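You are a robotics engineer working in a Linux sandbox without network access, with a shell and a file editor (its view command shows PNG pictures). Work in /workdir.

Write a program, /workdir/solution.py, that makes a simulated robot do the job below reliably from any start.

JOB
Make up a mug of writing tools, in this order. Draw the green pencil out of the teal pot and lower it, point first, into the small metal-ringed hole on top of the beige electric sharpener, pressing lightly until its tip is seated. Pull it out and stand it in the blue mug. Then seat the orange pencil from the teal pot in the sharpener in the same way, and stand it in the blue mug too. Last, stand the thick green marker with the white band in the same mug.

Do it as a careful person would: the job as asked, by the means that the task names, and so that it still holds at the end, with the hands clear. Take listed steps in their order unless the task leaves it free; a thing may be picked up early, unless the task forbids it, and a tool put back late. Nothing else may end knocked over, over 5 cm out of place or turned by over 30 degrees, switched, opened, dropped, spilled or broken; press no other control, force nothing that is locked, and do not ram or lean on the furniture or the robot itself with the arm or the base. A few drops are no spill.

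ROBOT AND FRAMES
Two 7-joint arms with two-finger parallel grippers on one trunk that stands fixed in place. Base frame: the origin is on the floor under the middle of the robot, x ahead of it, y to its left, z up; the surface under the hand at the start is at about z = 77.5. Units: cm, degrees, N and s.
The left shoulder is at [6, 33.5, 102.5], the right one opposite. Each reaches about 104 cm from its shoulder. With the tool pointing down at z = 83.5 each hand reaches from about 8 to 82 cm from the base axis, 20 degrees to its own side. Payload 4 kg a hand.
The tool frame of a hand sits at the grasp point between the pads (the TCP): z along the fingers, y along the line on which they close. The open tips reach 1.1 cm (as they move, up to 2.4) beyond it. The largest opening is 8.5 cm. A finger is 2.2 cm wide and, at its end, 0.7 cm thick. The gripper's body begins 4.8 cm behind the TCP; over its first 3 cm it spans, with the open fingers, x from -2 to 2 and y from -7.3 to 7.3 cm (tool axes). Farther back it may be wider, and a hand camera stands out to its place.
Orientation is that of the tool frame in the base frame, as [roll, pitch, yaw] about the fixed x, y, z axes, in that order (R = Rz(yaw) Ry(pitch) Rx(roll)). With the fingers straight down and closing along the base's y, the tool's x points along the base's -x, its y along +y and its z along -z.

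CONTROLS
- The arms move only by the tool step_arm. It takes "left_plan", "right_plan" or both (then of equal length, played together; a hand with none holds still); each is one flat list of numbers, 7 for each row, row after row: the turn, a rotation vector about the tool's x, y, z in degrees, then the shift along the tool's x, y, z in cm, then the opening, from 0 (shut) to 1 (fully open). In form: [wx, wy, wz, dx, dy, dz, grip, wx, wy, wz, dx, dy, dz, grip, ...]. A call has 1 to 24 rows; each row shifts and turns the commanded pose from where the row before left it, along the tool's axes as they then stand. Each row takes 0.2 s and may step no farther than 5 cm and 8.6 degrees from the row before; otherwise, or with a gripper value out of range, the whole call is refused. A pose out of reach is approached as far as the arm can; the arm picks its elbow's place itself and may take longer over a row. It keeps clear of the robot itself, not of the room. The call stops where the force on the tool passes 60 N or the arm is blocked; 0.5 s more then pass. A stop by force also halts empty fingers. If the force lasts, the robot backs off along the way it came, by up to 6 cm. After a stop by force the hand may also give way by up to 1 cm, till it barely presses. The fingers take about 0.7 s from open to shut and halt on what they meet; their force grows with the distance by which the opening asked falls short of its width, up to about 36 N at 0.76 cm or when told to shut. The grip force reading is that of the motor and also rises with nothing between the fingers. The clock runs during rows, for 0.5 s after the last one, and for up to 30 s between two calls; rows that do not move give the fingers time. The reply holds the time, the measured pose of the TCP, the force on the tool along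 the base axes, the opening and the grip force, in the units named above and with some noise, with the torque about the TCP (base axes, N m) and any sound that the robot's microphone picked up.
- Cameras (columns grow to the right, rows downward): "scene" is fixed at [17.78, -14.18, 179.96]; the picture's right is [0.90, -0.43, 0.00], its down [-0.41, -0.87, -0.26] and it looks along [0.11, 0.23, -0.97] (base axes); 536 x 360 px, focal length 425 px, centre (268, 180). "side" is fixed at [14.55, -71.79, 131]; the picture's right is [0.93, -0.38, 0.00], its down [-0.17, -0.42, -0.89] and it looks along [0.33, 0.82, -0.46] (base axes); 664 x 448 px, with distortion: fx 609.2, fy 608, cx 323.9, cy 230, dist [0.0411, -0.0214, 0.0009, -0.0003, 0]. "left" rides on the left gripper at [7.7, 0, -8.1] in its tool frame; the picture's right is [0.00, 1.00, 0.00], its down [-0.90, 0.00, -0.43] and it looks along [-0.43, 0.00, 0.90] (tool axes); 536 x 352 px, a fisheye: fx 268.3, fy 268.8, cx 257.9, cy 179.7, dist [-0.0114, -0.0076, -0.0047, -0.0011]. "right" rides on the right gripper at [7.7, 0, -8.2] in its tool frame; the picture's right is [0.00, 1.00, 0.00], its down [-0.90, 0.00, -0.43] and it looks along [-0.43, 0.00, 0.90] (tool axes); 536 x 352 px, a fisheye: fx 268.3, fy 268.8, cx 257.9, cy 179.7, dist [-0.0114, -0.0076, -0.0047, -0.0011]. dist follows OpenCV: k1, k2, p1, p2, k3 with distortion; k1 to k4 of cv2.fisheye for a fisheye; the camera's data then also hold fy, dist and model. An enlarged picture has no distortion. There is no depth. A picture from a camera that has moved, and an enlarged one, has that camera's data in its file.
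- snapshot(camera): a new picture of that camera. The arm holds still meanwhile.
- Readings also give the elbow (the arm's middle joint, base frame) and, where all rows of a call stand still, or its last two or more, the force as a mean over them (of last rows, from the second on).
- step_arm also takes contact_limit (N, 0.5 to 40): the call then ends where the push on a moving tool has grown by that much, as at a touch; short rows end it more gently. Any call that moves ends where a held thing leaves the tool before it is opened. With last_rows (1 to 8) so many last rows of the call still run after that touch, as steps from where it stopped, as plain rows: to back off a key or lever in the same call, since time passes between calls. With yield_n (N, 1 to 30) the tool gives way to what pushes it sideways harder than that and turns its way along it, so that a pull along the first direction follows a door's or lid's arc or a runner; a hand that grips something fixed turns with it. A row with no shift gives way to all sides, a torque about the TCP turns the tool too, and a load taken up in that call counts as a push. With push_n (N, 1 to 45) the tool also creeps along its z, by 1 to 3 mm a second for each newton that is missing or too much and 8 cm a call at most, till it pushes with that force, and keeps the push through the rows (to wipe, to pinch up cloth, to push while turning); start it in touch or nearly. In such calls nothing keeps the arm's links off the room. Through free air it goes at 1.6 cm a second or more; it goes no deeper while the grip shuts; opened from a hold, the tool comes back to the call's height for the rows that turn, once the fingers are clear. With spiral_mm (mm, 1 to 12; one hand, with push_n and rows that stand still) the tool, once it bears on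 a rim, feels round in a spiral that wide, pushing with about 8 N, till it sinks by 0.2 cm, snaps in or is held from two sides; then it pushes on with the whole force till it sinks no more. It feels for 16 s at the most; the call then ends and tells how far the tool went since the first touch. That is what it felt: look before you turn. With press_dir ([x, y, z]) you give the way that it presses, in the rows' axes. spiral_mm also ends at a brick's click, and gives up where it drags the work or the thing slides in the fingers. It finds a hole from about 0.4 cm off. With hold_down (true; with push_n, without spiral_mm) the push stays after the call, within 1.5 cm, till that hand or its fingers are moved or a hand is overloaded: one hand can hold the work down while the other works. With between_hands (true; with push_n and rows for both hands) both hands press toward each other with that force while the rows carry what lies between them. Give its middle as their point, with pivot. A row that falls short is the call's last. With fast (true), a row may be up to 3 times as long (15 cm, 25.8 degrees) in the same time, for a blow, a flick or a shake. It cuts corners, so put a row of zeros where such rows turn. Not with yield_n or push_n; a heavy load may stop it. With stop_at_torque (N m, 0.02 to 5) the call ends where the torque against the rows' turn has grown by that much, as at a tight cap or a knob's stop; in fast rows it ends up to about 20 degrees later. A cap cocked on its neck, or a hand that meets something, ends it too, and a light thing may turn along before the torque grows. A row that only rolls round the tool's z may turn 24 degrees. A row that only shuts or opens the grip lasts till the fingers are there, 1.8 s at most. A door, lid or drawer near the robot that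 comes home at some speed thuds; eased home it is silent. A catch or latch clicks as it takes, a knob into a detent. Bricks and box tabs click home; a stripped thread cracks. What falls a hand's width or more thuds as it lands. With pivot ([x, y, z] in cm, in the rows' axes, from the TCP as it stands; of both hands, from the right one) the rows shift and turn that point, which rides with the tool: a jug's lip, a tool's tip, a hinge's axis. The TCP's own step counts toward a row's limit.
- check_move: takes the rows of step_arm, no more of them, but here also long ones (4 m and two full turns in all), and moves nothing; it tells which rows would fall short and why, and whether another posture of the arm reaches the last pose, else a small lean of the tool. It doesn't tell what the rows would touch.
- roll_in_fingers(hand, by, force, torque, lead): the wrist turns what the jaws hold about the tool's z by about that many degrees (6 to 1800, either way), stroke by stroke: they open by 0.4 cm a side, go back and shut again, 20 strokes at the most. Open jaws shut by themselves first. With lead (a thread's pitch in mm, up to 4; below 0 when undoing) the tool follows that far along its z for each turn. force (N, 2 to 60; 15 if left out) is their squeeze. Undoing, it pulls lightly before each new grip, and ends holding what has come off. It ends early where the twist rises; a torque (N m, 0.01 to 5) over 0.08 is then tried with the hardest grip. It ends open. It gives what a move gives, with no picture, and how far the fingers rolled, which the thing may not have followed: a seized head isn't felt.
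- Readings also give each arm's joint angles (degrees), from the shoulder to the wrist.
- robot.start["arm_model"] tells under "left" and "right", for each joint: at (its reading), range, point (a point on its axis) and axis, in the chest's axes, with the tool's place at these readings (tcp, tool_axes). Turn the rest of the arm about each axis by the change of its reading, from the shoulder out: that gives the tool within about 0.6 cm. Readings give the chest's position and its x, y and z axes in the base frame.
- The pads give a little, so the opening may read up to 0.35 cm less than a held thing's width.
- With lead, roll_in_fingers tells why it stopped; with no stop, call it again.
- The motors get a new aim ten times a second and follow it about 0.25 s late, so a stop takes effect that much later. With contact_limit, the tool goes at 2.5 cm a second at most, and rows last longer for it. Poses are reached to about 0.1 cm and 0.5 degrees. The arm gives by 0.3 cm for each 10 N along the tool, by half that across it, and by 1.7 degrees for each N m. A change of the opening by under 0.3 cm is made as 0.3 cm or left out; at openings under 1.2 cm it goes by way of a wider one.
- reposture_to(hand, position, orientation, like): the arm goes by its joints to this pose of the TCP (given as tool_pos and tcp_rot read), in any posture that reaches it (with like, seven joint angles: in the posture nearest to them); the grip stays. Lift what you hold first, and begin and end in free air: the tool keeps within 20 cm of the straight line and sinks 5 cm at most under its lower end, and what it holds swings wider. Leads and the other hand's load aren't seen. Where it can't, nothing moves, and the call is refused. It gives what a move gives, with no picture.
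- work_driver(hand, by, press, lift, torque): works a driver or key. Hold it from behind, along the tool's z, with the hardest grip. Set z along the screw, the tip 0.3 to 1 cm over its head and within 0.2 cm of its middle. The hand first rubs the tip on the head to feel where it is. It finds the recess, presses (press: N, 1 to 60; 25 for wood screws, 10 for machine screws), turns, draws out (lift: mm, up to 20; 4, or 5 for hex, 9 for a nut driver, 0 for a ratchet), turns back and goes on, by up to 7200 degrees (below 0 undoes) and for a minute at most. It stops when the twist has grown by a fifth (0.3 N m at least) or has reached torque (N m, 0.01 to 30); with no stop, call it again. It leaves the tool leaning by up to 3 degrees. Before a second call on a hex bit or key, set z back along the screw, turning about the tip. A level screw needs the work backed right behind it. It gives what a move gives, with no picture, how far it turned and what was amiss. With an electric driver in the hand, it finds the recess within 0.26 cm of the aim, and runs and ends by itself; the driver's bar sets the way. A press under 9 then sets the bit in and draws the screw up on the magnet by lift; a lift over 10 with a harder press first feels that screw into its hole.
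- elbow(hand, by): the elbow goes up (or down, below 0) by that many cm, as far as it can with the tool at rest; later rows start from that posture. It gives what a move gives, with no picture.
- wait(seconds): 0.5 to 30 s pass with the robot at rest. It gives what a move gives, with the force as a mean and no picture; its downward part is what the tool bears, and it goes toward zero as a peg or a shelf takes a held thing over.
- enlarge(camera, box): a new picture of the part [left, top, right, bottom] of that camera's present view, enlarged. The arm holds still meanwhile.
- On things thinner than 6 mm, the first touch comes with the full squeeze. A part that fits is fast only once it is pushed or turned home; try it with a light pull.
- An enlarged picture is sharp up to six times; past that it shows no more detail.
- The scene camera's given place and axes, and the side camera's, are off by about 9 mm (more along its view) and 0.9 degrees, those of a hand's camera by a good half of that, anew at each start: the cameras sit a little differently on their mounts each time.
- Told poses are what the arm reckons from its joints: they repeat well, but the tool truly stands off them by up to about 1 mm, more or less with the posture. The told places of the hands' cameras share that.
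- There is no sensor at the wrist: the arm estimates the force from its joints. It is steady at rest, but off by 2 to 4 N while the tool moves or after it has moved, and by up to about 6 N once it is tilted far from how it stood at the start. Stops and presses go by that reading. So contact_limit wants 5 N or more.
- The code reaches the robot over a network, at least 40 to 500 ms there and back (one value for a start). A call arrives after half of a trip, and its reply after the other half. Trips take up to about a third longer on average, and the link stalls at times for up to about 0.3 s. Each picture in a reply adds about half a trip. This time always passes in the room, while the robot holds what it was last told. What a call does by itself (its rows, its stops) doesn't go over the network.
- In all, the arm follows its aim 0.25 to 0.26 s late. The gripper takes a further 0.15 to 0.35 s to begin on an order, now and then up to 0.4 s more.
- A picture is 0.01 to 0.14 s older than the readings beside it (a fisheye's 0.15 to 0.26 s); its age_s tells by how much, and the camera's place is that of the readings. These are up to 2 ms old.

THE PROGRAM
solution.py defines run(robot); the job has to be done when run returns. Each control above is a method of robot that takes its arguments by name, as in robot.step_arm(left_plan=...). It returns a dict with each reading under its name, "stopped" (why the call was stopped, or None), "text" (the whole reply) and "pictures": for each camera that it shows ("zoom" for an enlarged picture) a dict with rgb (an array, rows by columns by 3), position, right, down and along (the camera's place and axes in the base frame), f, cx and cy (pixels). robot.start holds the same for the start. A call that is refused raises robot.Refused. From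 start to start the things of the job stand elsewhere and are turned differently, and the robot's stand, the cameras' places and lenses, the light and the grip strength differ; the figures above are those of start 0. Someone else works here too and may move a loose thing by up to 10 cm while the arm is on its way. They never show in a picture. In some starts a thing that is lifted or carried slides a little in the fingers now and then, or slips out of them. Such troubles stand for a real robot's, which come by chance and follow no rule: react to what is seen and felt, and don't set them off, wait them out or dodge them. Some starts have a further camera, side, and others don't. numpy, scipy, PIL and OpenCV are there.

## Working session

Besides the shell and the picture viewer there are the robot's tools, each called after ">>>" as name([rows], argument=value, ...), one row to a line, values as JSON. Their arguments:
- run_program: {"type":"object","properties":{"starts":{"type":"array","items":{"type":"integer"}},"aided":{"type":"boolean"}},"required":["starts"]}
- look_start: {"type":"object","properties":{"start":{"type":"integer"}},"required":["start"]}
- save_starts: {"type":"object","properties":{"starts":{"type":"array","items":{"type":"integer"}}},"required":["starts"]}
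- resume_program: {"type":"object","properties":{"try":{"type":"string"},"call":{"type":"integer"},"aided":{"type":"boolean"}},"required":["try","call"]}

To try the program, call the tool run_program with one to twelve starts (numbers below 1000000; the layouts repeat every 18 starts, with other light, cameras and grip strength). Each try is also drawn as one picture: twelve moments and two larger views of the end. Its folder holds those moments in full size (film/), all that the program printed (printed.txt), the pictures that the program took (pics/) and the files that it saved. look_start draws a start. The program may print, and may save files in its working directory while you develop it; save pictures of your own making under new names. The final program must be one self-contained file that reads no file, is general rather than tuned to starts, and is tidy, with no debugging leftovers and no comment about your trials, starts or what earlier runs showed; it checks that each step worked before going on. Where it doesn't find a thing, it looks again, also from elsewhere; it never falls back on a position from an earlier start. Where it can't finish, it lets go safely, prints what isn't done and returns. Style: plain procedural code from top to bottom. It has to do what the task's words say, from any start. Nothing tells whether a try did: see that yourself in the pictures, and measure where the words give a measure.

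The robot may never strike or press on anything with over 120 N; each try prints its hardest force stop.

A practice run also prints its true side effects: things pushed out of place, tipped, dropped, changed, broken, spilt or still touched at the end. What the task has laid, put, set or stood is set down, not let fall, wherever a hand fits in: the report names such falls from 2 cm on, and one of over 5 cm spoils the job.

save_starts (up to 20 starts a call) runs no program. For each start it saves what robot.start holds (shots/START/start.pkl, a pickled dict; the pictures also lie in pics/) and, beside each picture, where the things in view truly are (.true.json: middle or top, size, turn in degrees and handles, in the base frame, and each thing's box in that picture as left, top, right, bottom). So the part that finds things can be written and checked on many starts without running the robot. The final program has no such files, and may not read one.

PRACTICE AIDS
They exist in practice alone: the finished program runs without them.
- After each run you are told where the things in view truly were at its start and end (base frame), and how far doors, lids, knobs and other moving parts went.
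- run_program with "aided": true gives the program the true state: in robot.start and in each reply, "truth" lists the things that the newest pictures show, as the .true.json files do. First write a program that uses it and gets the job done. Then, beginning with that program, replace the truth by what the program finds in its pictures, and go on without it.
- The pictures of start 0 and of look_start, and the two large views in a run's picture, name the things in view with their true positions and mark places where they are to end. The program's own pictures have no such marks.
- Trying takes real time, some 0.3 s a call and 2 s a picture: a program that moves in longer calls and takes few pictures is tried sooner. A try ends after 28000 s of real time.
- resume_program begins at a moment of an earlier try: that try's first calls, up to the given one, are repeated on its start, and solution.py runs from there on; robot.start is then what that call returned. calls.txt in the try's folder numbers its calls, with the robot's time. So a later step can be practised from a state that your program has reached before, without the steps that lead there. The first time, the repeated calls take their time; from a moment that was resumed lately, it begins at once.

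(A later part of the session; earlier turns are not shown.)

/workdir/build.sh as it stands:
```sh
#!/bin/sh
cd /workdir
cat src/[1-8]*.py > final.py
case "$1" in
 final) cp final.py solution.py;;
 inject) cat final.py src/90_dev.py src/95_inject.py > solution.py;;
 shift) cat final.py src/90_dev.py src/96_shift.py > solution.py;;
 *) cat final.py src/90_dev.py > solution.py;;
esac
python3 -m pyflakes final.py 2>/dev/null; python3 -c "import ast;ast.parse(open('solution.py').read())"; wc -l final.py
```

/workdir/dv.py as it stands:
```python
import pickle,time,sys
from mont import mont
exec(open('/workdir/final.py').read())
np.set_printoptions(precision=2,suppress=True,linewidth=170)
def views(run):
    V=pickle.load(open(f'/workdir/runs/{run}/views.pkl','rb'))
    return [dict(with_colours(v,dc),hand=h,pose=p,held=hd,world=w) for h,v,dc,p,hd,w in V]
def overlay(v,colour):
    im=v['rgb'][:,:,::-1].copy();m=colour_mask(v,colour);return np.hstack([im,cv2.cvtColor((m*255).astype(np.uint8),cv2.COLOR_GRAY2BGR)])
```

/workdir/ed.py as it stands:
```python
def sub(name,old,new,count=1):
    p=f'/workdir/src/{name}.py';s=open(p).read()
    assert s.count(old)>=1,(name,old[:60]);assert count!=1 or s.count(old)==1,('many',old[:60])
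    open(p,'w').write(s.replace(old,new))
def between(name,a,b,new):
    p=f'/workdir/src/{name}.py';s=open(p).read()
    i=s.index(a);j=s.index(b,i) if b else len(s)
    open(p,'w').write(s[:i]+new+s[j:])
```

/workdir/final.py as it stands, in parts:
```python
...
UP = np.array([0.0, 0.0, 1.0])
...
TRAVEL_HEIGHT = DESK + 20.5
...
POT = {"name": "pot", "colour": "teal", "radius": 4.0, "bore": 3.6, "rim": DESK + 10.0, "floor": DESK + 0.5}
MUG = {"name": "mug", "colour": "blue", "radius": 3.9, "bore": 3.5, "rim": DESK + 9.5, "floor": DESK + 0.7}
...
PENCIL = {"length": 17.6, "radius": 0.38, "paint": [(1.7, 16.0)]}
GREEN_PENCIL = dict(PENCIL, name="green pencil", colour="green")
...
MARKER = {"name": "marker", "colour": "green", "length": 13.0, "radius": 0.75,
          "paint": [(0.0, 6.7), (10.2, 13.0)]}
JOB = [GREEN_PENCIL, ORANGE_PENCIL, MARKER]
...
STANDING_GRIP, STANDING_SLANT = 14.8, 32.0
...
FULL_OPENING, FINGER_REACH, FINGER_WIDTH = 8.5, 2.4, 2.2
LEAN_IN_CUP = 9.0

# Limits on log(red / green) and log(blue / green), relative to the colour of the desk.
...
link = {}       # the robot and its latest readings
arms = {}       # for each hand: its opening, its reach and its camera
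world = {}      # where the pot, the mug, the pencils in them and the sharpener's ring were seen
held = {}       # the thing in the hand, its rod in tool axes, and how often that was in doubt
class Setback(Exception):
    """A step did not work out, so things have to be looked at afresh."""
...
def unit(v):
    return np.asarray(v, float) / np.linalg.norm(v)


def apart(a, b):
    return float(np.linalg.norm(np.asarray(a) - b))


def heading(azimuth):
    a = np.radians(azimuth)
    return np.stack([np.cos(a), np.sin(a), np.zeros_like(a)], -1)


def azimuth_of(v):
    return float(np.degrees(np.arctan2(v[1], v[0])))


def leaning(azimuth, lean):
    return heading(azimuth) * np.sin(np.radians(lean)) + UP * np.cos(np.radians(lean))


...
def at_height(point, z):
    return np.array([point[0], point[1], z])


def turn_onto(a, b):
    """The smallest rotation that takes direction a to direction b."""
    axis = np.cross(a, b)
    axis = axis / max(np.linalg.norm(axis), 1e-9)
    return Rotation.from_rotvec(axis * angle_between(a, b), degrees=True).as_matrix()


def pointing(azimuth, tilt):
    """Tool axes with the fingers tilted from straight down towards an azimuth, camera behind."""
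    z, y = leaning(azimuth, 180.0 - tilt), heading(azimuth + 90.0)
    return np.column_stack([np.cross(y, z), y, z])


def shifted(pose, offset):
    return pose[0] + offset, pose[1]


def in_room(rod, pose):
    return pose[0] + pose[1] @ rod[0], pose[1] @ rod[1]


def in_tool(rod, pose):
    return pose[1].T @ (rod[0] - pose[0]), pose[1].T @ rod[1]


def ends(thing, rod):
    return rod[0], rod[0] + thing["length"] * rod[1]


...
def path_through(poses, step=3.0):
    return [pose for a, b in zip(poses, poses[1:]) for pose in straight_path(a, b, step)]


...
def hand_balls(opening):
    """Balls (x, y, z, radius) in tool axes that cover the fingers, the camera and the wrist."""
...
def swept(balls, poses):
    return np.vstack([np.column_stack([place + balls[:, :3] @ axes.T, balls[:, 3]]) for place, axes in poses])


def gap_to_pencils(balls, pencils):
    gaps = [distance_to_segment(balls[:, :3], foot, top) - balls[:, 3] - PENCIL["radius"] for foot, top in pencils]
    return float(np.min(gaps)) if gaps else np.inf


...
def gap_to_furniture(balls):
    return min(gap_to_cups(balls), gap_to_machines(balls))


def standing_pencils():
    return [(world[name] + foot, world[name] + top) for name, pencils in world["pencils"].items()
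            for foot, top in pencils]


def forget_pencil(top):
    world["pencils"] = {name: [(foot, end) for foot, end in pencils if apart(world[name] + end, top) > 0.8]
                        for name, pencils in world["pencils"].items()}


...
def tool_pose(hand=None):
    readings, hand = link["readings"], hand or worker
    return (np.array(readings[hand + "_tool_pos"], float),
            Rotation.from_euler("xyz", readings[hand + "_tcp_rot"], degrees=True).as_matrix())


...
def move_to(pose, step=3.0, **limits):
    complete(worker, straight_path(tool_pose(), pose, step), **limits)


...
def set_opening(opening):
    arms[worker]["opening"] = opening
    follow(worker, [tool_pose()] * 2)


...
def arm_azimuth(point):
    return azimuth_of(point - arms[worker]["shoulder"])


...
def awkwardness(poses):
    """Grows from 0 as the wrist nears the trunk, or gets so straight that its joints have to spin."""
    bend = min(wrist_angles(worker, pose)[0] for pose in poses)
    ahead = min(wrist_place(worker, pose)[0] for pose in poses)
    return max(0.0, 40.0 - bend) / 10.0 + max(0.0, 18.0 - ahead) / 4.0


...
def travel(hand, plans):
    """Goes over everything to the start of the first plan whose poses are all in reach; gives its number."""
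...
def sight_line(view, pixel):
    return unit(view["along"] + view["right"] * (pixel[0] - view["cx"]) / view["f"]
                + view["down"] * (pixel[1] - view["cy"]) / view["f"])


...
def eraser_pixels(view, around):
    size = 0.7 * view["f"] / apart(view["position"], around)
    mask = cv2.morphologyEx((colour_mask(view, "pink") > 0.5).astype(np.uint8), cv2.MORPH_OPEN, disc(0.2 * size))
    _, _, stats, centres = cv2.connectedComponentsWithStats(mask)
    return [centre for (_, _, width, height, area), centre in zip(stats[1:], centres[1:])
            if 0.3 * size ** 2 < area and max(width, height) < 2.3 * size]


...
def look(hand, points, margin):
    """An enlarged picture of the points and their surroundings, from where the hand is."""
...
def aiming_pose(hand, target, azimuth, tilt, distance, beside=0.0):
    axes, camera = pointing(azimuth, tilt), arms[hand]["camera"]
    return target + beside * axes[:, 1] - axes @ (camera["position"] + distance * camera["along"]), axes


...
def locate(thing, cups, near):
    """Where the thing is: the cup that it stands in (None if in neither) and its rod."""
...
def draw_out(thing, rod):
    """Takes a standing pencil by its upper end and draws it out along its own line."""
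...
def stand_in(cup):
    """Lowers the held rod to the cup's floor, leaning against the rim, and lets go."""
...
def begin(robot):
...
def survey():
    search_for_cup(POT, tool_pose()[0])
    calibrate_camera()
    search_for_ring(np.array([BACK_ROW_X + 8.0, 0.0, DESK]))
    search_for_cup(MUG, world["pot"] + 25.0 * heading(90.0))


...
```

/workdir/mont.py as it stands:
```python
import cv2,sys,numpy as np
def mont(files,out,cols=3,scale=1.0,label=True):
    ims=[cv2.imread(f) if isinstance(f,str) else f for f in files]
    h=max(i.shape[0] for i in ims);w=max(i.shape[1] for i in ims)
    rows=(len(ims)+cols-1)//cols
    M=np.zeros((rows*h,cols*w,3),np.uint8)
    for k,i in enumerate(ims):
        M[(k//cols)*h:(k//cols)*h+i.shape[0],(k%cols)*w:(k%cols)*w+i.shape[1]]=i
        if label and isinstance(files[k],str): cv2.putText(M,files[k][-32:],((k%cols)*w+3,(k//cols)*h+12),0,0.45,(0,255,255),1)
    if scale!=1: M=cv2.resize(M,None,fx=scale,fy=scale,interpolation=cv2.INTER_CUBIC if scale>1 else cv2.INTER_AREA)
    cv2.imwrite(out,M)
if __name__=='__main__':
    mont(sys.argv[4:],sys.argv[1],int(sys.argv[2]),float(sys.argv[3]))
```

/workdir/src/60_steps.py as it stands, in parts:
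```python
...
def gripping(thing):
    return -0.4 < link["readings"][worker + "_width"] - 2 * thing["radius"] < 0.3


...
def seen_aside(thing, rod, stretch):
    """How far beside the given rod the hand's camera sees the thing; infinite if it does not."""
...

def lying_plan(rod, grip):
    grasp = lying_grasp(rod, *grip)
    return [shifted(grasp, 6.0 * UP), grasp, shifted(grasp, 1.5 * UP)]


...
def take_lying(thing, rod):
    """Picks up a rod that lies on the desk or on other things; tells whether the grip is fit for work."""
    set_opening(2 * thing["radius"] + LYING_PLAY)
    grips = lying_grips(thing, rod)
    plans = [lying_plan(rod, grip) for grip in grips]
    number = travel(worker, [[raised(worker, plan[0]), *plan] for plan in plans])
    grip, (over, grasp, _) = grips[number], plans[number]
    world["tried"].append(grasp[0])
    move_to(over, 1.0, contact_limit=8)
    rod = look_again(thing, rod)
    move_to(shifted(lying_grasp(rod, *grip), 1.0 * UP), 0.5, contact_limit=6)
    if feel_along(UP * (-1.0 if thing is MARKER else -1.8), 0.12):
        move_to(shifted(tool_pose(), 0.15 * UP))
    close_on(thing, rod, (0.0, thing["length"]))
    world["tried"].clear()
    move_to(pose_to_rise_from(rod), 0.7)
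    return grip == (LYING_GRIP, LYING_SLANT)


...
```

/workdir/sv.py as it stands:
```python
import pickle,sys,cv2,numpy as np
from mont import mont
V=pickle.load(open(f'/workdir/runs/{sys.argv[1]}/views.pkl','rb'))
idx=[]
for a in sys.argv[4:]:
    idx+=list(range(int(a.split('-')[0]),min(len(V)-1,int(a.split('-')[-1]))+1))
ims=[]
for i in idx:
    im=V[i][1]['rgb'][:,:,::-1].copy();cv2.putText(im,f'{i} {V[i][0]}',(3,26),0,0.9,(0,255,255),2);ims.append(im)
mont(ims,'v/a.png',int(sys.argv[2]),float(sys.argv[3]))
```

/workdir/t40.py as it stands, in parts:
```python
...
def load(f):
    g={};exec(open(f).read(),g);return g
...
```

```bash
cd /workdir && cat > src/97_jolt.py <<'EOF'

_obs = []
def observe(tag):
    v = look("left", world["pot"] + 5 * UP, 7.0)
    px = np.array(eraser_pixels(v, world["pot"] + 7.5 * UP)); scale = apart(v["position"], world["pot"] + 7.5 * UP) / v["f"]
    if tag != "before":
        moves = sorted(min(apart(p, q) for q in px) * scale for p in _obs[-1])
        print("   ", tag, np.round(moves, 3))
    _obs.append(px)
_close = close_on
def close_on(thing, rod, stretch):
    observe("approach"); P = tool_pose()
    _close(thing, rod, stretch)
    print("    az %.0f w %.2f" % (azimuth_of(P[1][:, 2]), link["readings"]["right_width"]))
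    observe("closed  ")
def run(robot):
    begin(robot); survey()
    for thing in JOB[:2]:
        cup, rod = locate(thing, [POT], world["pot"])
        travel("left", [[aiming_pose("left", world["pot"] + 5 * UP, az, 40.0, 36.0)] for az in (-70, -60, -80)])
        print(thing["name"]); observe("before")
        draw_out(thing, rod); observe("drawn   ")
        if thing is GREEN_PENCIL: stand_in(MUG)
    pickle.dump(_views, open("views.pkl", "wb"))
EOF
sed -i 's# \*) cat# jolt) cat final.py src/90_dev.py src/97_jolt.py > solution.py;;\n *) cat#' build.sh && ./build.sh jolt
```

```text
1395 final.py
```

>>> run_program(starts=[7214,7215,7211], aided=true)

```text
start 7214: the program ran to its end; ended at 150 s after 135 calls; force stops 0; side effects: pencil is still touched; picture: runs/018_start7214/film.png
truly, at the start (base frame, cm): pencil middle [38.7, -2.0, 86.7], turned -36.0 degrees; mug blue top [28.2, 14.7, 78.2], turned 140.0 degrees; pencil middle [38.7, 2.0, 86.7], turned 36.0 degrees; marker middle [34.0, -10.5, 78.2], turned 180.0 degrees; pencil middle [35.0, -3.2, 86.7], turned -108.0 degrees; pencil middle [35.0, 3.2, 86.7], turned 108.0 degrees; pencil middle [32.6, 0.0, 86.7], turned 180.0 degrees; time card middle [50.5, -17.5, 77.5], turned -87.0 degrees; mug middle [26.8, 15.8, 82.2], turned 140.0 degrees; teal pencil pot middle [36.0, 0.0, 82.5], turned 180.0 degrees; index card middle [50.5, 11.5, 77.5], turned -90.0 degrees; store receipt middle [50.5, 25.5, 77.5], turned -88.0 degrees; gift certificate middle [50.5, -3.0, 77.5], turned -92.0 degrees; seal embosser lever middle [69.1, 17.0, 83.8], turned to -0.0 degrees (shut 0.0, open 11.0); pencil middle [46.8, -38.0, 77.8], turned 2.0 degrees; pencil middle [50.2,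 -38.0, 77.8], turned 178.0 degrees
truly, at the end (base frame, cm): pencil middle [28.1, 17.9, 86.9], turned -47.0 degrees; pencil sharpener hole top [70.0, 2.0, 82.5], turned -90.0 degrees; mug blue top [28.2, 14.7, 78.2], turned 140.0 degrees; pencil middle [40.4, 3.4, 98.6], turned 37.0 degrees; marker middle [34.0, -10.5, 78.2], turned 180.0 degrees; pencil middle [35.0, 3.1, 86.7], turned 109.0 degrees; pencil middle [32.8, -0.1, 86.7], turned -179.0 degrees; pencil middle [35.2, -3.3, 86.7], turned -107.0 degrees; teal pencil pot middle [36.1, -0.1, 82.5], turned -179.0 degrees; mug middle [26.8, 15.8, 82.2], turned 140.0 degrees; gift certificate middle [50.5, -3.0, 77.5], turned -92.0 degrees; index card middle [50.5, 11.5, 77.5], turned -90.0 degrees; store receipt middle [50.5, 25.5, 77.5], turned -88.0 degrees; time card middle [50.5, -17.5, 77.5], turned -87.0 degrees; pencil sharpener middle [70.0, 2.0, 82.5], turned -90.0 degrees; seal embosser lever middle [69.1, 17.0, 83.8], turned to -0.0 degrees (shut 0.0, open 11.0)
truly, parts that move: seal embosser lever turns from 0 (shut) to 11 (open) degrees: -0 at the start, -0 to -0 on the way, -0 at the end; adding machine clear key slides from 0 (shut) to 3 (open) mm: -0 at the start, -0 to -0 on the way, -0 at the end; adding machine one key slides from 0 (shut) to 3 (open) mm: -0 at the start, -0 to -0 on the way, -0 at the end; adding machine zero key slides from 0 (shut) to 3 (open) mm: -0 at the start, -0 to -0 on the way, -0 at the end; adding machine four key slides from 0 (shut) to 3 (open) mm: -0 at the start, -0 to -0 on the way, -0 at the end; adding machine seven key slides from 0 (shut) to 3 (open) mm: -0 at the start, -0 to -0 on the way, -0 at the end; adding machine five key slides from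 0 (shut) to 3 (open) mm: -0 at the start, -0 to -0 on the way, -0 at the end; adding machine two key slides from 0 (shut) to 3 (open) mm: -0 at the start, -0 to -0 on the way, -0 at the end
green pencil
    approach [0.   0.01 0.01 0.01 0.02]
    az 126 w 0.76
    closed   [0.01 0.02 0.02 0.03 0.06]
    drawn    [0.02 0.03 0.04 0.06 2.93]
orange pencil
    approach [0.   0.01 0.01 0.01]
    az 113 w 0.69
    closed   [0.   0.   0.01 0.05]
    drawn    [0.01 0.09 0.15 4.87]

start 7215: the program ran to its end; ended at 176 s after 132 calls; force stops 0; side effects: pencil is still touched; picture: runs/018_start7215/film.png
truly, at the start (base frame, cm): pencil middle [43.7, -7.0, 86.7], turned -36.0 degrees; pencil sharpener hole top [75.0, -3.0, 82.5], turned -90.0 degrees; mug blue top [39.5, 10.0, 78.2], turned 53.0 degrees; pencil middle [43.7, -3.0, 86.7], turned 36.0 degrees; marker middle [39.0, -15.5, 78.2], turned 180.0 degrees; pencil middle [40.0, -8.2, 86.7], turned -108.0 degrees; pencil middle [37.6, -5.0, 86.7], turned 180.0 degrees; pencil middle [40.0, -1.8, 86.7], turned 108.0 degrees; mug middle [40.6, 11.4, 82.2], turned 53.0 degrees; teal pencil pot middle [41.0, -5.0, 82.5], turned 180.0 degrees; time card middle [55.5, -22.5, 77.5], turned -87.0 degrees; gift certificate middle [55.5, -8.0, 77.5], turned -92.0 degrees; store receipt middle [55.5, 20.5, 77.5], turned -88.0 degrees; index card middle [55.5, 6.5, 77.5], turned -90.0 degrees; pencil middle [51.8, -43.0, 77.8], turned 2.0 degrees; pencil middle [55.2, -43.0, 77.8], turned 178.0 degrees
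truly, at the end (base frame, cm): pencil middle [39.8, 13.1, 86.8], turned -67.0 degrees; pencil sharpener hole top [75.0, -3.0, 82.5], turned -90.0 degrees; mug blue top [39.5, 10.0, 78.2], turned 53.0 degrees; pencil middle [45.4, -1.8, 98.5], turned 30.0 degrees; marker middle [39.0, -15.5, 78.2], turned 180.0 degrees; pencil middle [40.2, -1.8, 86.7], turned 108.0 degrees; pencil middle [41.0, -8.2, 86.7], turned -109.0 degrees; pencil middle [37.9, -4.7, 86.7], turned -180.0 degrees; teal pencil pot middle [41.2, -5.0, 82.5], turned 180.0 degrees; mug middle [40.6, 11.4, 82.2], turned 53.0 degrees; gift certificate middle [55.5, -8.0, 77.5], turned -92.0 degrees; index card middle [55.5, 6.5, 77.5], turned -90.0 degrees; time card middle [55.5, -22.5, 77.5], turned -87.0 degrees; store receipt middle [55.5, 20.5, 77.5], turned -88.0 degrees; pencil sharpener middle [75.0, -3.0, 82.5], turned -90.0 degrees; seal embosser lever middle [74.1, 12.0, 83.8], turned to -0.0 degrees (shut 0.0, open 11.0)
truly, parts that move: seal embosser lever turns from 0 (shut) to 11 (open) degrees: -0 at the start, -0 to -0 on the way, -0 at the end; adding machine four key slides from 0 (shut) to 3 (open) mm: -0 at the start, -0 to -0 on the way, -0 at the end; adding machine seven key slides from 0 (shut) to 3 (open) mm: -0 at the start, -0 to -0 on the way, -0 at the end; adding machine one key slides from 0 (shut) to 3 (open) mm: -0 at the start, -0 to -0 on the way, -0 at the end; adding machine clear key slides from 0 (shut) to 3 (open) mm: -0 at the start, -0 to -0 on the way, -0 at the end; adding machine five key slides from 0 (shut) to 3 (open) mm: -0 at the start, -0 to -0 on the way, -0 at the end; adding machine eight key slides from 0 (shut) to 3 (open) mm: -0 at the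 start, -0 to -0 on the way, -0 at the end; hole punch lever turns from 0 (shut) to 11 (open) degrees: -0 at the start, -0 to -0 on the way, -0 at the end
green pencil
    approach [0.   0.01 0.01 0.01 0.02]
    az 126 w 0.77
    closed   [0.   0.01 0.03 0.03 0.15]
    drawn    [0.03 0.04 0.09 0.1  3.13]
orange pencil
    approach [0.   0.   0.01 0.01]
    az 104 w 0.67
    closed   [0.12 0.41 0.58 1.39]
    drawn    [0.12 0.16 0.25 4.67]

start 7211: the program ran to its end; ended at 179 s after 134 calls; force stops 0; side effects: pencil is still touched; picture: runs/018_start7211/film.png
truly, at the start (base frame, cm): pencil middle [43.7, -7.0, 86.7], turned -36.0 degrees; pencil sharpener hole top [75.0, -3.0, 82.5], turned -90.0 degrees; mug blue top [34.6, 19.7, 78.2], turned -1.0 degrees; pencil middle [43.7, -3.0, 86.7], turned 36.0 degrees; marker middle [39.0, -15.5, 78.2], turned 180.0 degrees; pencil middle [40.0, -8.2, 86.7], turned -108.0 degrees; time card middle [55.5, -22.5, 77.5], turned -87.0 degrees; pencil middle [37.6, -5.0, 86.7], turned 180.0 degrees; pencil middle [40.0, -1.8, 86.7], turned 108.0 degrees; pencil middle [51.8, -43.0, 77.8], turned 2.0 degrees; teal pencil pot middle [41.0, -5.0, 82.5], turned 180.0 degrees; pencil middle [55.2, -43.0, 77.8], turned 178.0 degrees; mug middle [36.4, 19.7, 82.2], turned -1.0 degrees; pen middle [58.2, -43.0, 77.9], turned 0.0 degrees; gift certificate middle [55.5, -8.0, 77.5], turned -92.0 degrees; adding machine clear key middle [68.4, -37.4, 80.2], slid to -0.0 (shut 0.0, open 0.3)
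truly, at the end (base frame, cm): pencil middle [31.5, 20.1, 86.9], turned -24.0 degrees; pencil sharpener hole top [75.0, -3.0, 82.5], turned -90.0 degrees; mug blue top [34.6, 19.7, 78.2], turned -1.0 degrees; pencil middle [45.5, -1.8, 98.5], turned 30.0 degrees; marker middle [39.0, -15.5, 78.2], turned 180.0 degrees; pencil middle [40.1, -1.7, 86.7], turned 107.0 degrees; pencil middle [40.2, -8.1, 86.7], turned -109.0 degrees; pencil middle [37.8, -4.8, 86.7], turned 179.0 degrees; teal pencil pot middle [41.1, -5.0, 82.5], turned 179.0 degrees; mug middle [36.4, 19.7, 82.2], turned -1.0 degrees; gift certificate middle [55.5, -8.0, 77.5], turned -92.0 degrees; index card middle [55.5, 6.5, 77.5], turned -90.0 degrees; time card middle [55.5, -22.5, 77.5], turned -87.0 degrees; store receipt middle [55.5, 20.5, 77.5], turned -88.0 degrees; pencil sharpener middle [75.0, -3.0, 82.5], turned -90.0 degrees; seal embosser lever middle [74.1, 12.0, 83.8], turned to -0.0 degrees (shut 0.0, open 11.0)
truly, parts that move: adding machine clear key slides from 0 (shut) to 3 (open) mm: -0 at the start, -0 to -0 on the way, -0 at the end; adding machine zero key slides from 0 (shut) to 3 (open) mm: -0 at the start, -0 to -0 on the way, -0 at the end; seal embosser lever turns from 0 (shut) to 11 (open) degrees: -0 at the start, -0 to -0 on the way, -0 at the end; adding machine four key slides from 0 (shut) to 3 (open) mm: -0 at the start, -0 to -0 on the way, -0 at the end; adding machine seven key slides from 0 (shut) to 3 (open) mm: -0 at the start, -0 to -0 on the way, -0 at the end; adding machine one key slides from 0 (shut) to 3 (open) mm: -0 at the start, -0 to -0 on the way, -0 at the end; adding machine five key slides from 0 (shut) to 3 (open) mm: -0 at the start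, -0 to -0 on the way, -0 at the end
green pencil
    approach [0.   0.   0.   0.01 0.01]
    az 127 w 0.78
    closed   [0.   0.01 0.01 0.02 0.1 ]
    drawn    [0.02 0.04 0.04 0.08 3.16]
orange pencil
    approach [0.   0.   0.   0.02]
    az 103 w 0.67
    closed   [0.05 0.07 0.17 0.53]
    drawn    [0.14 0.19 0.24 4.82]
```

```bash
cd /workdir && cat > e2.py <<'EOF'
from ed import *
between("60_steps", "def close_on(", "def lying_plan(", '''def close_on(thing, rod, must_see):
    """Shuts the fingers and makes sure that the thing is between them, by their opening and if asked by eye."""
    opening = arms[worker]["opening"]
    set_opening(0.0)
    tip, up = (v * [1, 0, 1] for v in in_tool(rod, tool_pose()))
    grip = (tip, unit(up))
    aside = seen_aside(thing, in_room(grip, tool_pose()), (0.0, thing["length"]))[0] if must_see else 0.0
    if aside > 0.9 or not gripping(thing):
        set_opening(opening)
        move_to(shifted(tool_pose(), 3.0 * UP - 4.0 * tool_pose()[1][:, 2]), 1.0)
        raise Setback(f"the fingers missed the {thing['name']}")
    held.update(thing=thing, rod=grip, doubts=0)
    forget_pencil(ends(thing, rod)[1])
    world["travel_height"] = TRAVEL_HEIGHT


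def draw_out(thing, rod):
    """Takes a standing pencil by its upper end and draws it out along its own line.

    The fingers close across the cup's rim and tip the pencil off it, so that the cup is not jolted.
    """
    tip, up = rod
    top = tip + thing["length"] * up
    others = [pencil for pencil in standing_pencils() if apart(pencil[1], top) > 0.8]
    plans = []
    for turn, opening in itertools.product(range(5, 141, 5), (3.6, 2.6)):
        axes = pointing(arm_azimuth(top) + turn, STANDING_SLANT)
        outward = np.clip(up @ axes[:, 1] / 0.15, -1.0, 1.0)
        line = unit(STANDING_GRIP * up - OFF_THE_RIM * outward * axes[:, 1])
        grasp = (tip + STANDING_GRIP * line, turn_onto(UP, line) @ axes)
        plan = [shifted(grasp, 3.0 * line - 5.0 * grasp[1][:, 2]), grasp, shifted(grasp, 12.0 * line)]
        balls = swept(hand_balls(opening), plan[:1] + path_through(plan, 1.5))
        gap = min(gap_to_pencils(balls, others), gap_to_furniture(balls), 1.2)
        score = gap + 0.2 * opening + 0.8 * abs(outward) - 0.003 * abs(turn - 55) - 0.3 * awkwardness(plan)
        plans.append((score, opening, plan))
    plans.sort(key=lambda entry: -entry[0])
    set_opening(plans[0][1])
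    plans = [plan for _, opening, plan in plans if opening == plans[0][1]]
    _, grasp, lifted = plans[travel(worker, plans)]

    aside, view, _ = seen_aside(thing, rod, (10.0, thing["length"]))
    eraser = top - 0.3 * up
    misses = [np.linalg.norm(np.cross(sight_line(view, pixel), eraser - view["position"]))
              for pixel in eraser_pixels(view, eraser)]
    if aside > 0.5 or min(misses, default=np.inf) > 0.5:
        raise Setback(f"the {thing['name']} is not where it was")
    move_to(grasp, 0.5, contact_limit=6)
    close_on(thing, rod, must_see=False)
    move_to(lifted, 1.5)


''')
sub("60_steps", "close_on(thing, rod, (0.0, thing[\"length\"]))", "close_on(thing, rod, must_see=True)")
sub("10_head", "LEAN_IN_CUP = 9.0\n", "LEAN_IN_CUP, OFF_THE_RIM = 9.0, 0.35\n")
s=open('src/97_jolt.py').read()
s=s.replace("def close_on(thing, rod, stretch):","def close_on(thing, rod, must_see):").replace("_close(thing, rod, stretch)","_close(thing, rod, must_see)")
s=s[:s.index("def run(")]+'''def run(robot):
    begin(robot); survey()
    for thing in JOB:
        cup, rod = locate(thing, [POT], world["pot"])
        travel("left", [[aiming_pose("left", world["pot"] + 5 * UP, az, 40.0, 36.0)] for az in (-70, -60, -80)])
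        print(thing["name"]); observe("before")
        (take_lying if thing is MARKER else draw_out)(thing, rod); observe("drawn   ")
        if thing is not MARKER: stand_in(MUG)
    pickle.dump(_views, open("views.pkl", "wb"))
'''
open('src/97_jolt.py','w').write(s)
EOF
python3 e2.py && ./build.sh jolt && python3 lint.py
```

```text
1402 final.py
unused top []
swap_hands undefined set() unused set() shadows {'worker', 'watcher'}
```

>>> run_program(starts=[7214,7215,7211], aided=true)

```text
start 7214: the program ran to its end; ended at 236 s after 197 calls; force stops 0; side effects: marker is still touched; picture: runs/019_start7214/film.png
truly, at the start (base frame, cm): pencil middle [38.7, -2.0, 86.7], turned -36.0 degrees; mug blue top [28.2, 14.7, 78.2], turned 140.0 degrees; pencil middle [38.7, 2.0, 86.7], turned 36.0 degrees; marker middle [34.0, -10.5, 78.2], turned 180.0 degrees; pencil middle [35.0, -3.2, 86.7], turned -108.0 degrees; pencil middle [35.0, 3.2, 86.7], turned 108.0 degrees; pencil middle [32.6, 0.0, 86.7], turned 180.0 degrees; time card middle [50.5, -17.5, 77.5], turned -87.0 degrees; mug middle [26.8, 15.8, 82.2], turned 140.0 degrees; teal pencil pot middle [36.0, 0.0, 82.5], turned 180.0 degrees; index card middle [50.5, 11.5, 77.5], turned -90.0 degrees; store receipt middle [50.5, 25.5, 77.5], turned -88.0 degrees; gift certificate middle [50.5, -3.0, 77.5], turned -92.0 degrees; seal embosser lever middle [69.1, 17.0, 83.8], turned to -0.0 degrees (shut 0.0, open 11.0); pencil middle [46.8, -38.0, 77.8], turned 2.0 degrees; pencil middle [50.2, -38.0, 77.8], turned 178.0 degrees
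truly, at the end (base frame, cm): pencil middle [28.3, 17.9, 86.9], turned 57.0 degrees; mug blue top [28.2, 14.7, 78.2], turned 140.0 degrees; pencil middle [25.7, 12.9, 86.9], turned 95.0 degrees; marker middle [34.0, -15.0, 79.7], turned 180.0 degrees; time card middle [50.5, -17.5, 77.5], turned -87.0 degrees; pencil middle [35.0, -3.2, 86.7], turned -108.0 degrees; teal pencil pot middle [36.0, 0.0, 82.5], turned 180.0 degrees; pencil middle [32.6, 0.0, 86.7], turned 180.0 degrees; pencil middle [46.8, -38.0, 77.8], turned 2.0 degrees; pencil middle [35.0, 3.2, 86.7], turned 108.0 degrees; pencil middle [50.2, -38.0, 77.8], turned 178.0 degrees; gift certificate middle [50.5, -3.0, 77.5], turned -92.0 degrees; mug middle [26.8, 15.8, 82.2], turned 140.0 degrees; pen middle [53.2, -38.0, 77.9], turned 0.0 degrees; adding machine clear key middle [63.4, -32.4, 80.2], slid to -0.0 (shut 0.0, open 0.3); parcel middle [32.0, -53.0, 81.0], turned -95.0 degrees
truly, parts that move: seal embosser lever turns from 0 (shut) to 11 (open) degrees: -0 at the start, -0 to -0 on the way, -0 at the end; adding machine clear key slides from 0 (shut) to 3 (open) mm: -0 at the start, -0 to -0 on the way, -0 at the end; adding machine one key slides from 0 (shut) to 3 (open) mm: -0 at the start, -0 to -0 on the way, -0 at the end; adding machine zero key slides from 0 (shut) to 3 (open) mm: -0 at the start, -0 to -0 on the way, -0 at the end; adding machine four key slides from 0 (shut) to 3 (open) mm: -0 at the start, -0 to -0 on the way, -0 at the end; adding machine seven key slides from 0 (shut) to 3 (open) mm: -0 at the start, -0 to -0 on the way, -0 at the end; adding machine five key slides from 0 (shut) to 3 (open) mm: -0 at the start, -0 to -0 on the way, -0 at the end; adding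 machine two key slides from 0 (shut) to 3 (open) mm: -0 at the start, -0 to -0 on the way, -0 at the end
green pencil
    approach [0.01 0.01 0.02 0.03 2.51 2.77]
    az 61 w 0.76
    closed   [0.   0.   0.03 0.17]
    drawn    [0.   0.   0.01 0.03 3.02]
orange pencil
    approach [0.05 0.07 0.07 0.07 2.23]
    az 136 w 0.76
    closed   [0.   0.   0.   0.33]
    drawn    [0.   0.01 0.01 4.5 ]
marker
    approach [0.01 0.01 0.04 0.11]
    az 90 w 1.61
    closed   [0.   0.   0.01 0.03]
    drawn    [0.   0.   0.02 0.32]

start 7215: the program ran to its end; ended at 277 s after 196 calls; force stops 0; side effects: marker is still touched; picture: runs/019_start7215/film.png
truly, at the start (base frame, cm): pencil middle [43.7, -7.0, 86.7], turned -36.0 degrees; pencil sharpener hole top [75.0, -3.0, 82.5], turned -90.0 degrees; mug blue top [39.5, 10.0, 78.2], turned 53.0 degrees; pencil middle [43.7, -3.0, 86.7], turned 36.0 degrees; marker middle [39.0, -15.5, 78.2], turned 180.0 degrees; pencil middle [40.0, -8.2, 86.7], turned -108.0 degrees; pencil middle [37.6, -5.0, 86.7], turned 180.0 degrees; pencil middle [40.0, -1.8, 86.7], turned 108.0 degrees; mug middle [40.6, 11.4, 82.2], turned 53.0 degrees; teal pencil pot middle [41.0, -5.0, 82.5], turned 180.0 degrees; time card middle [55.5, -22.5, 77.5], turned -87.0 degrees; gift certificate middle [55.5, -8.0, 77.5], turned -92.0 degrees; store receipt middle [55.5, 20.5, 77.5], turned -88.0 degrees; index card middle [55.5, 6.5, 77.5], turned -90.0 degrees; pencil middle [51.8, -43.0, 77.8], turned 2.0 degrees; pencil middle [55.2, -43.0, 77.8], turned 178.0 degrees
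truly, at the end (base frame, cm): pencil middle [40.1, 13.1, 86.9], turned 34.0 degrees; pencil sharpener hole top [75.0, -3.0, 82.5], turned -90.0 degrees; mug blue top [39.5, 10.0, 78.2], turned 53.0 degrees; pencil middle [36.4, 9.6, 86.9], turned 96.0 degrees; marker middle [39.1, -18.5, 79.7], turned -180.0 degrees; pencil middle [40.0, -8.2, 86.7], turned -108.0 degrees; time card middle [55.5, -22.5, 77.5], turned -87.0 degrees; teal pencil pot middle [41.0, -5.0, 82.5], turned 180.0 degrees; pencil middle [37.6, -5.0, 86.7], turned 180.0 degrees; pencil middle [40.0, -1.8, 86.7], turned 108.0 degrees; pencil middle [51.8, -43.0, 77.8], turned 2.0 degrees; gift certificate middle [55.5, -8.0, 77.5], turned -92.0 degrees; pencil middle [55.2, -43.0, 77.8], turned 178.0 degrees; mug middle [40.6, 11.4, 82.2], turned 53.0 degrees; pen middle [58.2, -43.0, 77.9], turned 0.0 degrees; adding machine clear key middle [68.4, -37.4, 80.2], slid to -0.0 (shut 0.0, open 0.3)
truly, parts that move: seal embosser lever turns from 0 (shut) to 11 (open) degrees: -0 at the start, -0 to -0 on the way, -0 at the end; adding machine clear key slides from 0 (shut) to 3 (open) mm: -0 at the start, -0 to -0 on the way, -0 at the end; hole punch lever turns from 0 (shut) to 11 (open) degrees: -0 at the start, -0 to -0 on the way, -0 at the end
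green pencil
    approach [0.   0.01 0.03 0.03 2.77]
    az 61 w 0.77
    closed   [0.   0.   0.03 0.19]
    drawn    [0.   0.   0.01 0.03 3.08]
orange pencil
    approach [0.01 0.01 0.01 0.05]
    az 102 w 0.67
    closed   [0.   0.01 0.01 0.36]
    drawn    [0.   0.01 0.01 4.57]
marker
    approach [0.04 0.06 0.08]
    az 90 w 1.61
    closed   [0.01 0.01 0.01]
    drawn    [0.   0.01 0.01]

start 7211: the program crashed; ended at 198 s after 144 calls; force stops 0; side effects: pencil is still touched; picture: runs/019_start7211/film.png
truly, at the start (base frame, cm): pencil middle [43.7, -7.0, 86.7], turned -36.0 degrees; pencil sharpener hole top [75.0, -3.0, 82.5], turned -90.0 degrees; mug blue top [34.6, 19.7, 78.2], turned -1.0 degrees; pencil middle [43.7, -3.0, 86.7], turned 36.0 degrees; marker middle [39.0, -15.5, 78.2], turned 180.0 degrees; pencil middle [40.0, -8.2, 86.7], turned -108.0 degrees; time card middle [55.5, -22.5, 77.5], turned -87.0 degrees; pencil middle [37.6, -5.0, 86.7], turned 180.0 degrees; pencil middle [40.0, -1.8, 86.7], turned 108.0 degrees; pencil middle [51.8, -43.0, 77.8], turned 2.0 degrees; teal pencil pot middle [41.0, -5.0, 82.5], turned 180.0 degrees; pencil middle [55.2, -43.0, 77.8], turned 178.0 degrees; mug middle [36.4, 19.7, 82.2], turned -1.0 degrees; pen middle [58.2, -43.0, 77.9], turned 0.0 degrees; gift certificate middle [55.5, -8.0, 77.5], turned -92.0 degrees; adding machine clear key middle [68.4, -37.4, 80.2], slid to -0.0 (shut 0.0, open 0.3)
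truly, at the end (base frame, cm): pencil middle [31.6, 20.4, 86.9], turned 74.0 degrees; pencil sharpener hole top [75.0, -3.0, 82.5], turned -90.0 degrees; mug blue top [34.6, 19.7, 78.2], turned -1.0 degrees; pencil middle [31.9, 20.0, 98.2], turned 75.0 degrees; marker middle [39.0, -15.5, 78.2], turned 180.0 degrees; mug middle [36.4, 19.6, 82.2], turned -1.0 degrees; pencil middle [40.0, -1.8, 86.7], turned 108.0 degrees; pencil middle [37.6, -5.0, 86.7], turned 180.0 degrees; pencil middle [40.0, -8.2, 86.7], turned -108.0 degrees; teal pencil pot middle [41.0, -5.0, 82.5], turned 180.0 degrees; store receipt middle [55.5, 20.5, 77.5], turned -88.0 degrees; index card middle [55.5, 6.5, 77.5], turned -90.0 degrees; expense card middle [55.5, 35.0, 77.5], turned -93.0 degrees; out tray middle [39.0, 74.0, 79.0], turned 0.0 degrees; thick envelope middle [58.0, 69.0, 77.8], turned -94.0 degrees
truly, parts that move: adding machine clear key slides from 0 (shut) to 3 (open) mm: -0 at the start, -0 to -0 on the way, -0 at the end; adding machine zero key slides from 0 (shut) to 3 (open) mm: -0 at the start, -0 to -0 on the way, -0 at the end; seal embosser lever turns from 0 (shut) to 11 (open) degrees: -0 at the start, -0 to -0 on the way, -0 at the end; adding machine four key slides from 0 (shut) to 3 (open) mm: -0 at the start, -0 to -0 on the way, -0 at the end; adding machine seven key slides from 0 (shut) to 3 (open) mm: -0 at the start, -0 to -0 on the way, -0 at the end; adding machine one key slides from 0 (shut) to 3 (open) mm: -0 at the start, -0 to -0 on the way, -0 at the end; adding machine five key slides from 0 (shut) to 3 (open) mm: -0 at the start, -0 to -0 on the way, -0 at the end
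green pencil
    approach [0.   0.01 0.01 0.02 2.84]
    az 61 w 0.81
    closed   [0.   0.   0.02 0.12]
    drawn    [0.   0.   0.01 0.03 3.16]
orange pencil
    approach [0.05 0.07 0.07 0.07]
    az 102 w 0.67
    closed   [0.   0.   0.   0.34]
    drawn    [0.   0.   0.   4.73]
Traceback (most recent call last):
  File "solution.py", line 1479, in run
    if thing is not MARKER: stand_in(MUG)
                            ~~~~~~~~^^^^^
  File "solution.py", line 1421, in g
    r = f(*a, **k)
  File "solution.py", line 1319, in stand_in
    raise Setback(f"the {thing['name']} did not get down into the {cup['name']}")
<run_path>.Setback: the orange pencil did not get down into the mug
```

```bash
cd /workdir && grep -n "look .* left\|draw_out\|close_on" runs/019_start7214/dev.txt | head -20; grep -A6 "draw_out green" runs/019_start72*/dev.txt | grep " mv r" | cut -c1-150; python3 sv.py 019_start7214 3 0.7 14-19
```

```text
61: look 14 left
62: draw_out green pencil [[37.51 -1.05 78.07] [ 0.14 -0.1   0.99]]
68:   look 16 left
69:   close_on green pencil [[37.51 -1.05 78.07] [ 0.14 -0.1   0.99]] False
71:   look 17 left
73: look 18 left
113: look 25 left
114: draw_out orange pencil [[37.45  1.05 78.07] [0.14 0.11 0.98]]
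121:   look 27 left
122:   close_on orange pencil [[37.45  1.05 78.07] [0.14 0.11 0.98]] False
124:   look 28 left
126: look 29 left
174: look 38 left
187:   look 40 left
188:   close_on marker [[33.93 -3.62 78.25] [-0. -1.  0.]] True
192:   look 42 left
195: look 43 left
runs/019_start7211/dev.txt-   mv r 2 [ 48.37 -11.81 105.1 ] az141 t22 [ 30  33  27  67 -29  99 -44] w 3.66 t 81.9 
runs/019_start7211/dev.txt-   mv r 14 [ 43.34 -10.06  99.93] az61 t32 [  36    6   23  119  -43   39 -119] w 3.66 t 87.2 
runs/019_start7211/dev.txt-   mv r 16 [44.23 -7.45 92.69] az61 t33 [ 33  17  16 124 -63  30 -99] w 3.66 t 92.7 
runs/019_start7214/dev.txt-   mv r 2 [ 44.26  -5.73 105.14] az149 t22 [ 36  32  22  68 -27  98 -46] w 3.63 t 69.4 
runs/019_start7214/dev.txt-   mv r 16 [38.35 -4.87 99.9 ] az61 t32 [  60    3   33  123  -36   32 -136] w 3.63 t 73.3 
runs/019_start7214/dev.txt-   mv r 16 [39.26 -2.29 92.65] az61 t32 [  56   15   28  127  -66   25 -108] w 3.63 t 78.2 
runs/019_start7215/dev.txt-   mv r 2 [ 48.2  -11.91 105.01] az141 t22 [ 20  31   9  67 -22  96 -51] w 3.6 t 83.0 
runs/019_start7215/dev.txt-   mv r 14 [ 43.21 -10.07  99.9 ] az61 t33 [  32    6   18  120  -44   39 -118] w 3.6 t 86.8 
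runs/019_start7215/dev.txt-   mv r 16 [44.19 -7.35 92.79] az61 t33 [ 32  16  16 124 -64  30 -99] w 3.6 t 92.5 
```

View /workdir/v/a.png

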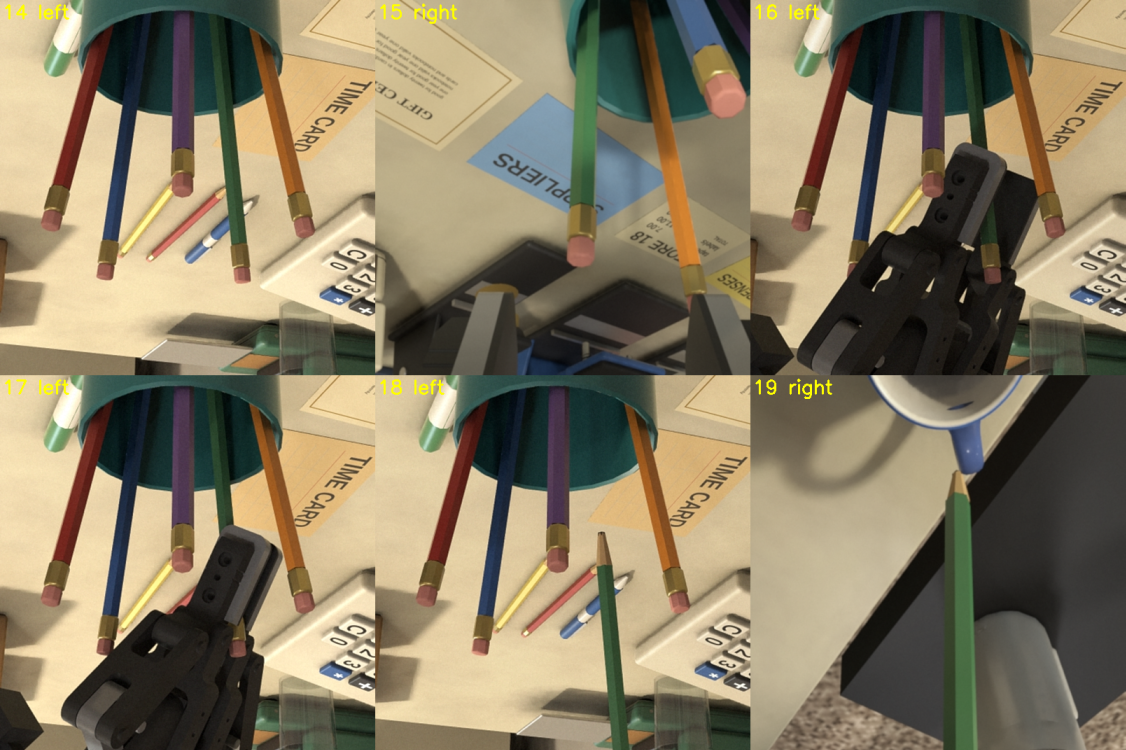

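```bash
cd /workdir && cat > t43.py <<'EOF'
exec(open('dv.py').read())
import pickle
class R: pass
r=R();r.start=pickle.load(open('shots/0/start.pkl','rb'));begin(r)
for pot in ((36,-10),(36,0),(41,-5)):
    world['pot']=np.array([*pot,87.5]);world['mug']=np.array([28,pot[1]+15,87.])
    P={}
    for name,az in (('g',-36),('o',36),('p',108),('r',180),('b',-108)):
        up=leaning(az,10.2);mid=at_height(world['pot'],86.7)+3.38*heading(az);P[name]=(mid-8.8*up,up)
    tip,up=P['g'];top=tip+17.6*up;others=[ends(PENCIL,P[k]) for k in 'oprb']
    print(pot,'arm az',round(arm_azimuth(top)))
    for turn in (0,5,10,15,20,25,30,60,65,70,75,80):
        row=[]
        for opening in (3.6,2.6):
            axes = pointing(arm_azimuth(top) + turn, STANDING_SLANT)
            outward = np.clip(up @ axes[:, 1] / 0.15, -1.0, 1.0)
            line = unit(STANDING_GRIP * up - OFF_THE_RIM * outward * axes[:, 1])
            grasp = (tip + STANDING_GRIP * line, turn_onto(UP, line) @ axes)
            plan = [shifted(grasp, 3.0 * line - 5.0 * grasp[1][:, 2]), grasp, shifted(grasp, 12.0 * line)]
            balls = swept(hand_balls(opening), plan[:1] + path_through(plan, 1.5))
            gap = min(gap_to_pencils(balls, others), gap_to_furniture(balls))
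            score = min(gap,1.2) + 0.2 * opening + 0.8 * abs(outward) - 0.003 * abs(turn - 55) - 0.3 * awkwardness(plan)
            row.append(f"gap {gap:.2f} score {score:.2f}")
        print('  ',turn,row,'awk %.1f out %.1f'%(awkwardness(plan),outward),'blue top in tool',grasp[1].T@(others[3][1]-grasp[0]))
EOF
python3 t43.py
```

```text
(36, -10) arm az 31
   0 ['gap 1.20 score 2.34', 'gap 1.45 score 2.14'] awk 0.7 out -1.0 blue top in tool [ 3.6   0.88 -4.87]
   5 ['gap 1.23 score 2.40', 'gap 1.33 score 2.20'] awk 0.6 out -1.0 blue top in tool [ 3.48  1.37 -4.81]
   10 ['gap 1.26 score 2.49', 'gap 1.26 score 2.29'] awk 0.3 out -1.0 blue top in tool [ 3.33  1.84 -4.72]
   15 ['gap 1.22 score 2.58', 'gap 1.22 score 2.38'] awk 0.1 out -1.0 blue top in tool [ 3.14  2.3  -4.62]
   20 ['gap 1.11 score 2.53', 'gap 1.08 score 2.29'] awk 0.0 out -1.0 blue top in tool [ 2.91  2.73 -4.49]
   25 ['gap 0.80 score 2.23', 'gap 0.84 score 2.07'] awk 0.0 out -1.0 blue top in tool [ 2.66  3.15 -4.34]
   30 ['gap 0.53 score 1.97', 'gap 0.65 score 1.89'] awk 0.0 out -1.0 blue top in tool [ 2.38  3.53 -4.18]
   60 ['gap 0.01 score 1.47', 'gap 0.49 score 1.75'] awk 0.0 out -0.9 blue top in tool [ 0.21  5.14 -2.86]
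   65 ['gap 0.10 score 1.49', 'gap 0.59 score 1.78'] awk 0.0 out -0.9 blue top in tool [-0.2  5.3 -2.6]
   70 ['gap 0.26 score 1.58', 'gap 0.74 score 1.86'] awk 0.0 out -0.8 blue top in tool [-0.62  5.41 -2.33]
   75 ['gap 0.48 score 1.72', 'gap 0.94 score 1.98'] awk 0.0 out -0.7 blue top in tool [-1.04  5.48 -2.05]
   80 ['gap 0.75 score 1.90', 'gap 1.17 score 2.12'] awk 0.0 out -0.6 blue top in tool [-1.46  5.51 -1.78]
(36, 0) arm az 42
   0 ['gap 1.25 score 2.24', 'gap 1.25 score 2.04'] awk 1.1 out -1.0 blue top in tool [ 3.3   1.91 -4.71]
   5 ['gap 1.22 score 2.30', 'gap 1.22 score 2.10'] awk 0.9 out -1.0 blue top in tool [ 3.1   2.37 -4.6 ]
   10 ['gap 1.06 score 2.24', 'gap 1.04 score 2.02'] awk 0.7 out -1.0 blue top in tool [ 2.88  2.8  -4.47]
   15 ['gap 0.76 score 2.04', 'gap 0.81 score 1.89'] awk 0.4 out -1.0 blue top in tool [ 2.62  3.21 -4.32]
   20 ['gap 0.49 score 1.88', 'gap 0.62 score 1.81'] awk 0.1 out -1.0 blue top in tool [ 2.33  3.59 -4.15]
   25 ['gap 0.27 score 1.70', 'gap 0.49 score 1.72'] awk 0.0 out -1.0 blue top in tool [ 2.02  3.93 -3.97]
   30 ['gap 0.12 score 1.56', 'gap 0.42 score 1.67'] awk 0.0 out -1.0 blue top in tool [ 1.68  4.25 -3.76]
   60 ['gap 0.29 score 1.63', 'gap 0.77 score 1.91'] awk 0.0 out -0.8 blue top in tool [-0.68  5.42 -2.29]
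   65 ['gap 0.52 score 1.78', 'gap 0.97 score 2.03'] awk 0.0 out -0.7 blue top in tool [-1.1   5.49 -2.01]
   70 ['gap 0.79 score 1.96', 'gap 1.20 score 2.17'] awk 0.0 out -0.6 blue top in tool [-1.52  5.51 -1.74]
   75 ['gap 1.08 score 2.17', 'gap 1.46 score 2.09'] awk 0.0 out -0.5 blue top in tool [-1.94  5.49 -1.46]
   80 ['gap 1.39 score 2.20', 'gap 1.72 score 2.00'] awk 0.0 out -0.4 blue top in tool [-2.35  5.43 -1.19]
(41, -5) arm az 33
   0 ['gap 1.21 score 2.29', 'gap 1.40 score 2.09'] awk 0.9 out -1.0 blue top in tool [ 3.55  1.08 -4.85]
   5 ['gap 1.26 score 2.35', 'gap 1.30 score 2.15'] awk 0.7 out -1.0 blue top in tool [ 3.42  1.57 -4.77]
   10 ['gap 1.24 score 2.42', 'gap 1.24 score 2.22'] awk 0.5 out -1.0 blue top in tool [ 3.25  2.03 -4.68]
   15 ['gap 1.22 score 2.51', 'gap 1.22 score 2.31'] awk 0.3 out -1.0 blue top in tool [ 3.05  2.48 -4.57]
   20 ['gap 0.98 score 2.40', 'gap 0.97 score 2.19'] awk 0.0 out -1.0 blue top in tool [ 2.81  2.91 -4.43]
   25 ['gap 0.69 score 2.12', 'gap 0.75 score 1.98'] awk 0.0 out -1.0 blue top in tool [ 2.55  3.31 -4.28]
   30 ['gap 0.43 score 1.87', 'gap 0.58 score 1.82'] awk 0.0 out -1.0 blue top in tool [ 2.25  3.68 -4.1 ]
   60 ['gap 0.04 score 1.48', 'gap 0.53 score 1.76'] awk 0.0 out -0.9 blue top in tool [ 0.04  5.21 -2.75]
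   65 ['gap 0.16 score 1.52', 'gap 0.65 score 1.81'] awk 0.0 out -0.8 blue top in tool [-0.37  5.35 -2.49]
   70 ['gap 0.35 score 1.64', 'gap 0.82 score 1.91'] awk 0.0 out -0.8 blue top in tool [-0.79  5.44 -2.21]
   75 ['gap 0.59 score 1.80', 'gap 1.03 score 2.04'] awk 0.0 out -0.7 blue top in tool [-1.21  5.5  -1.94]
   80 ['gap 0.86 score 1.99', 'gap 1.27 score 2.13'] awk 0.0 out -0.6 blue top in tool [-1.63  5.51 -1.66]
```

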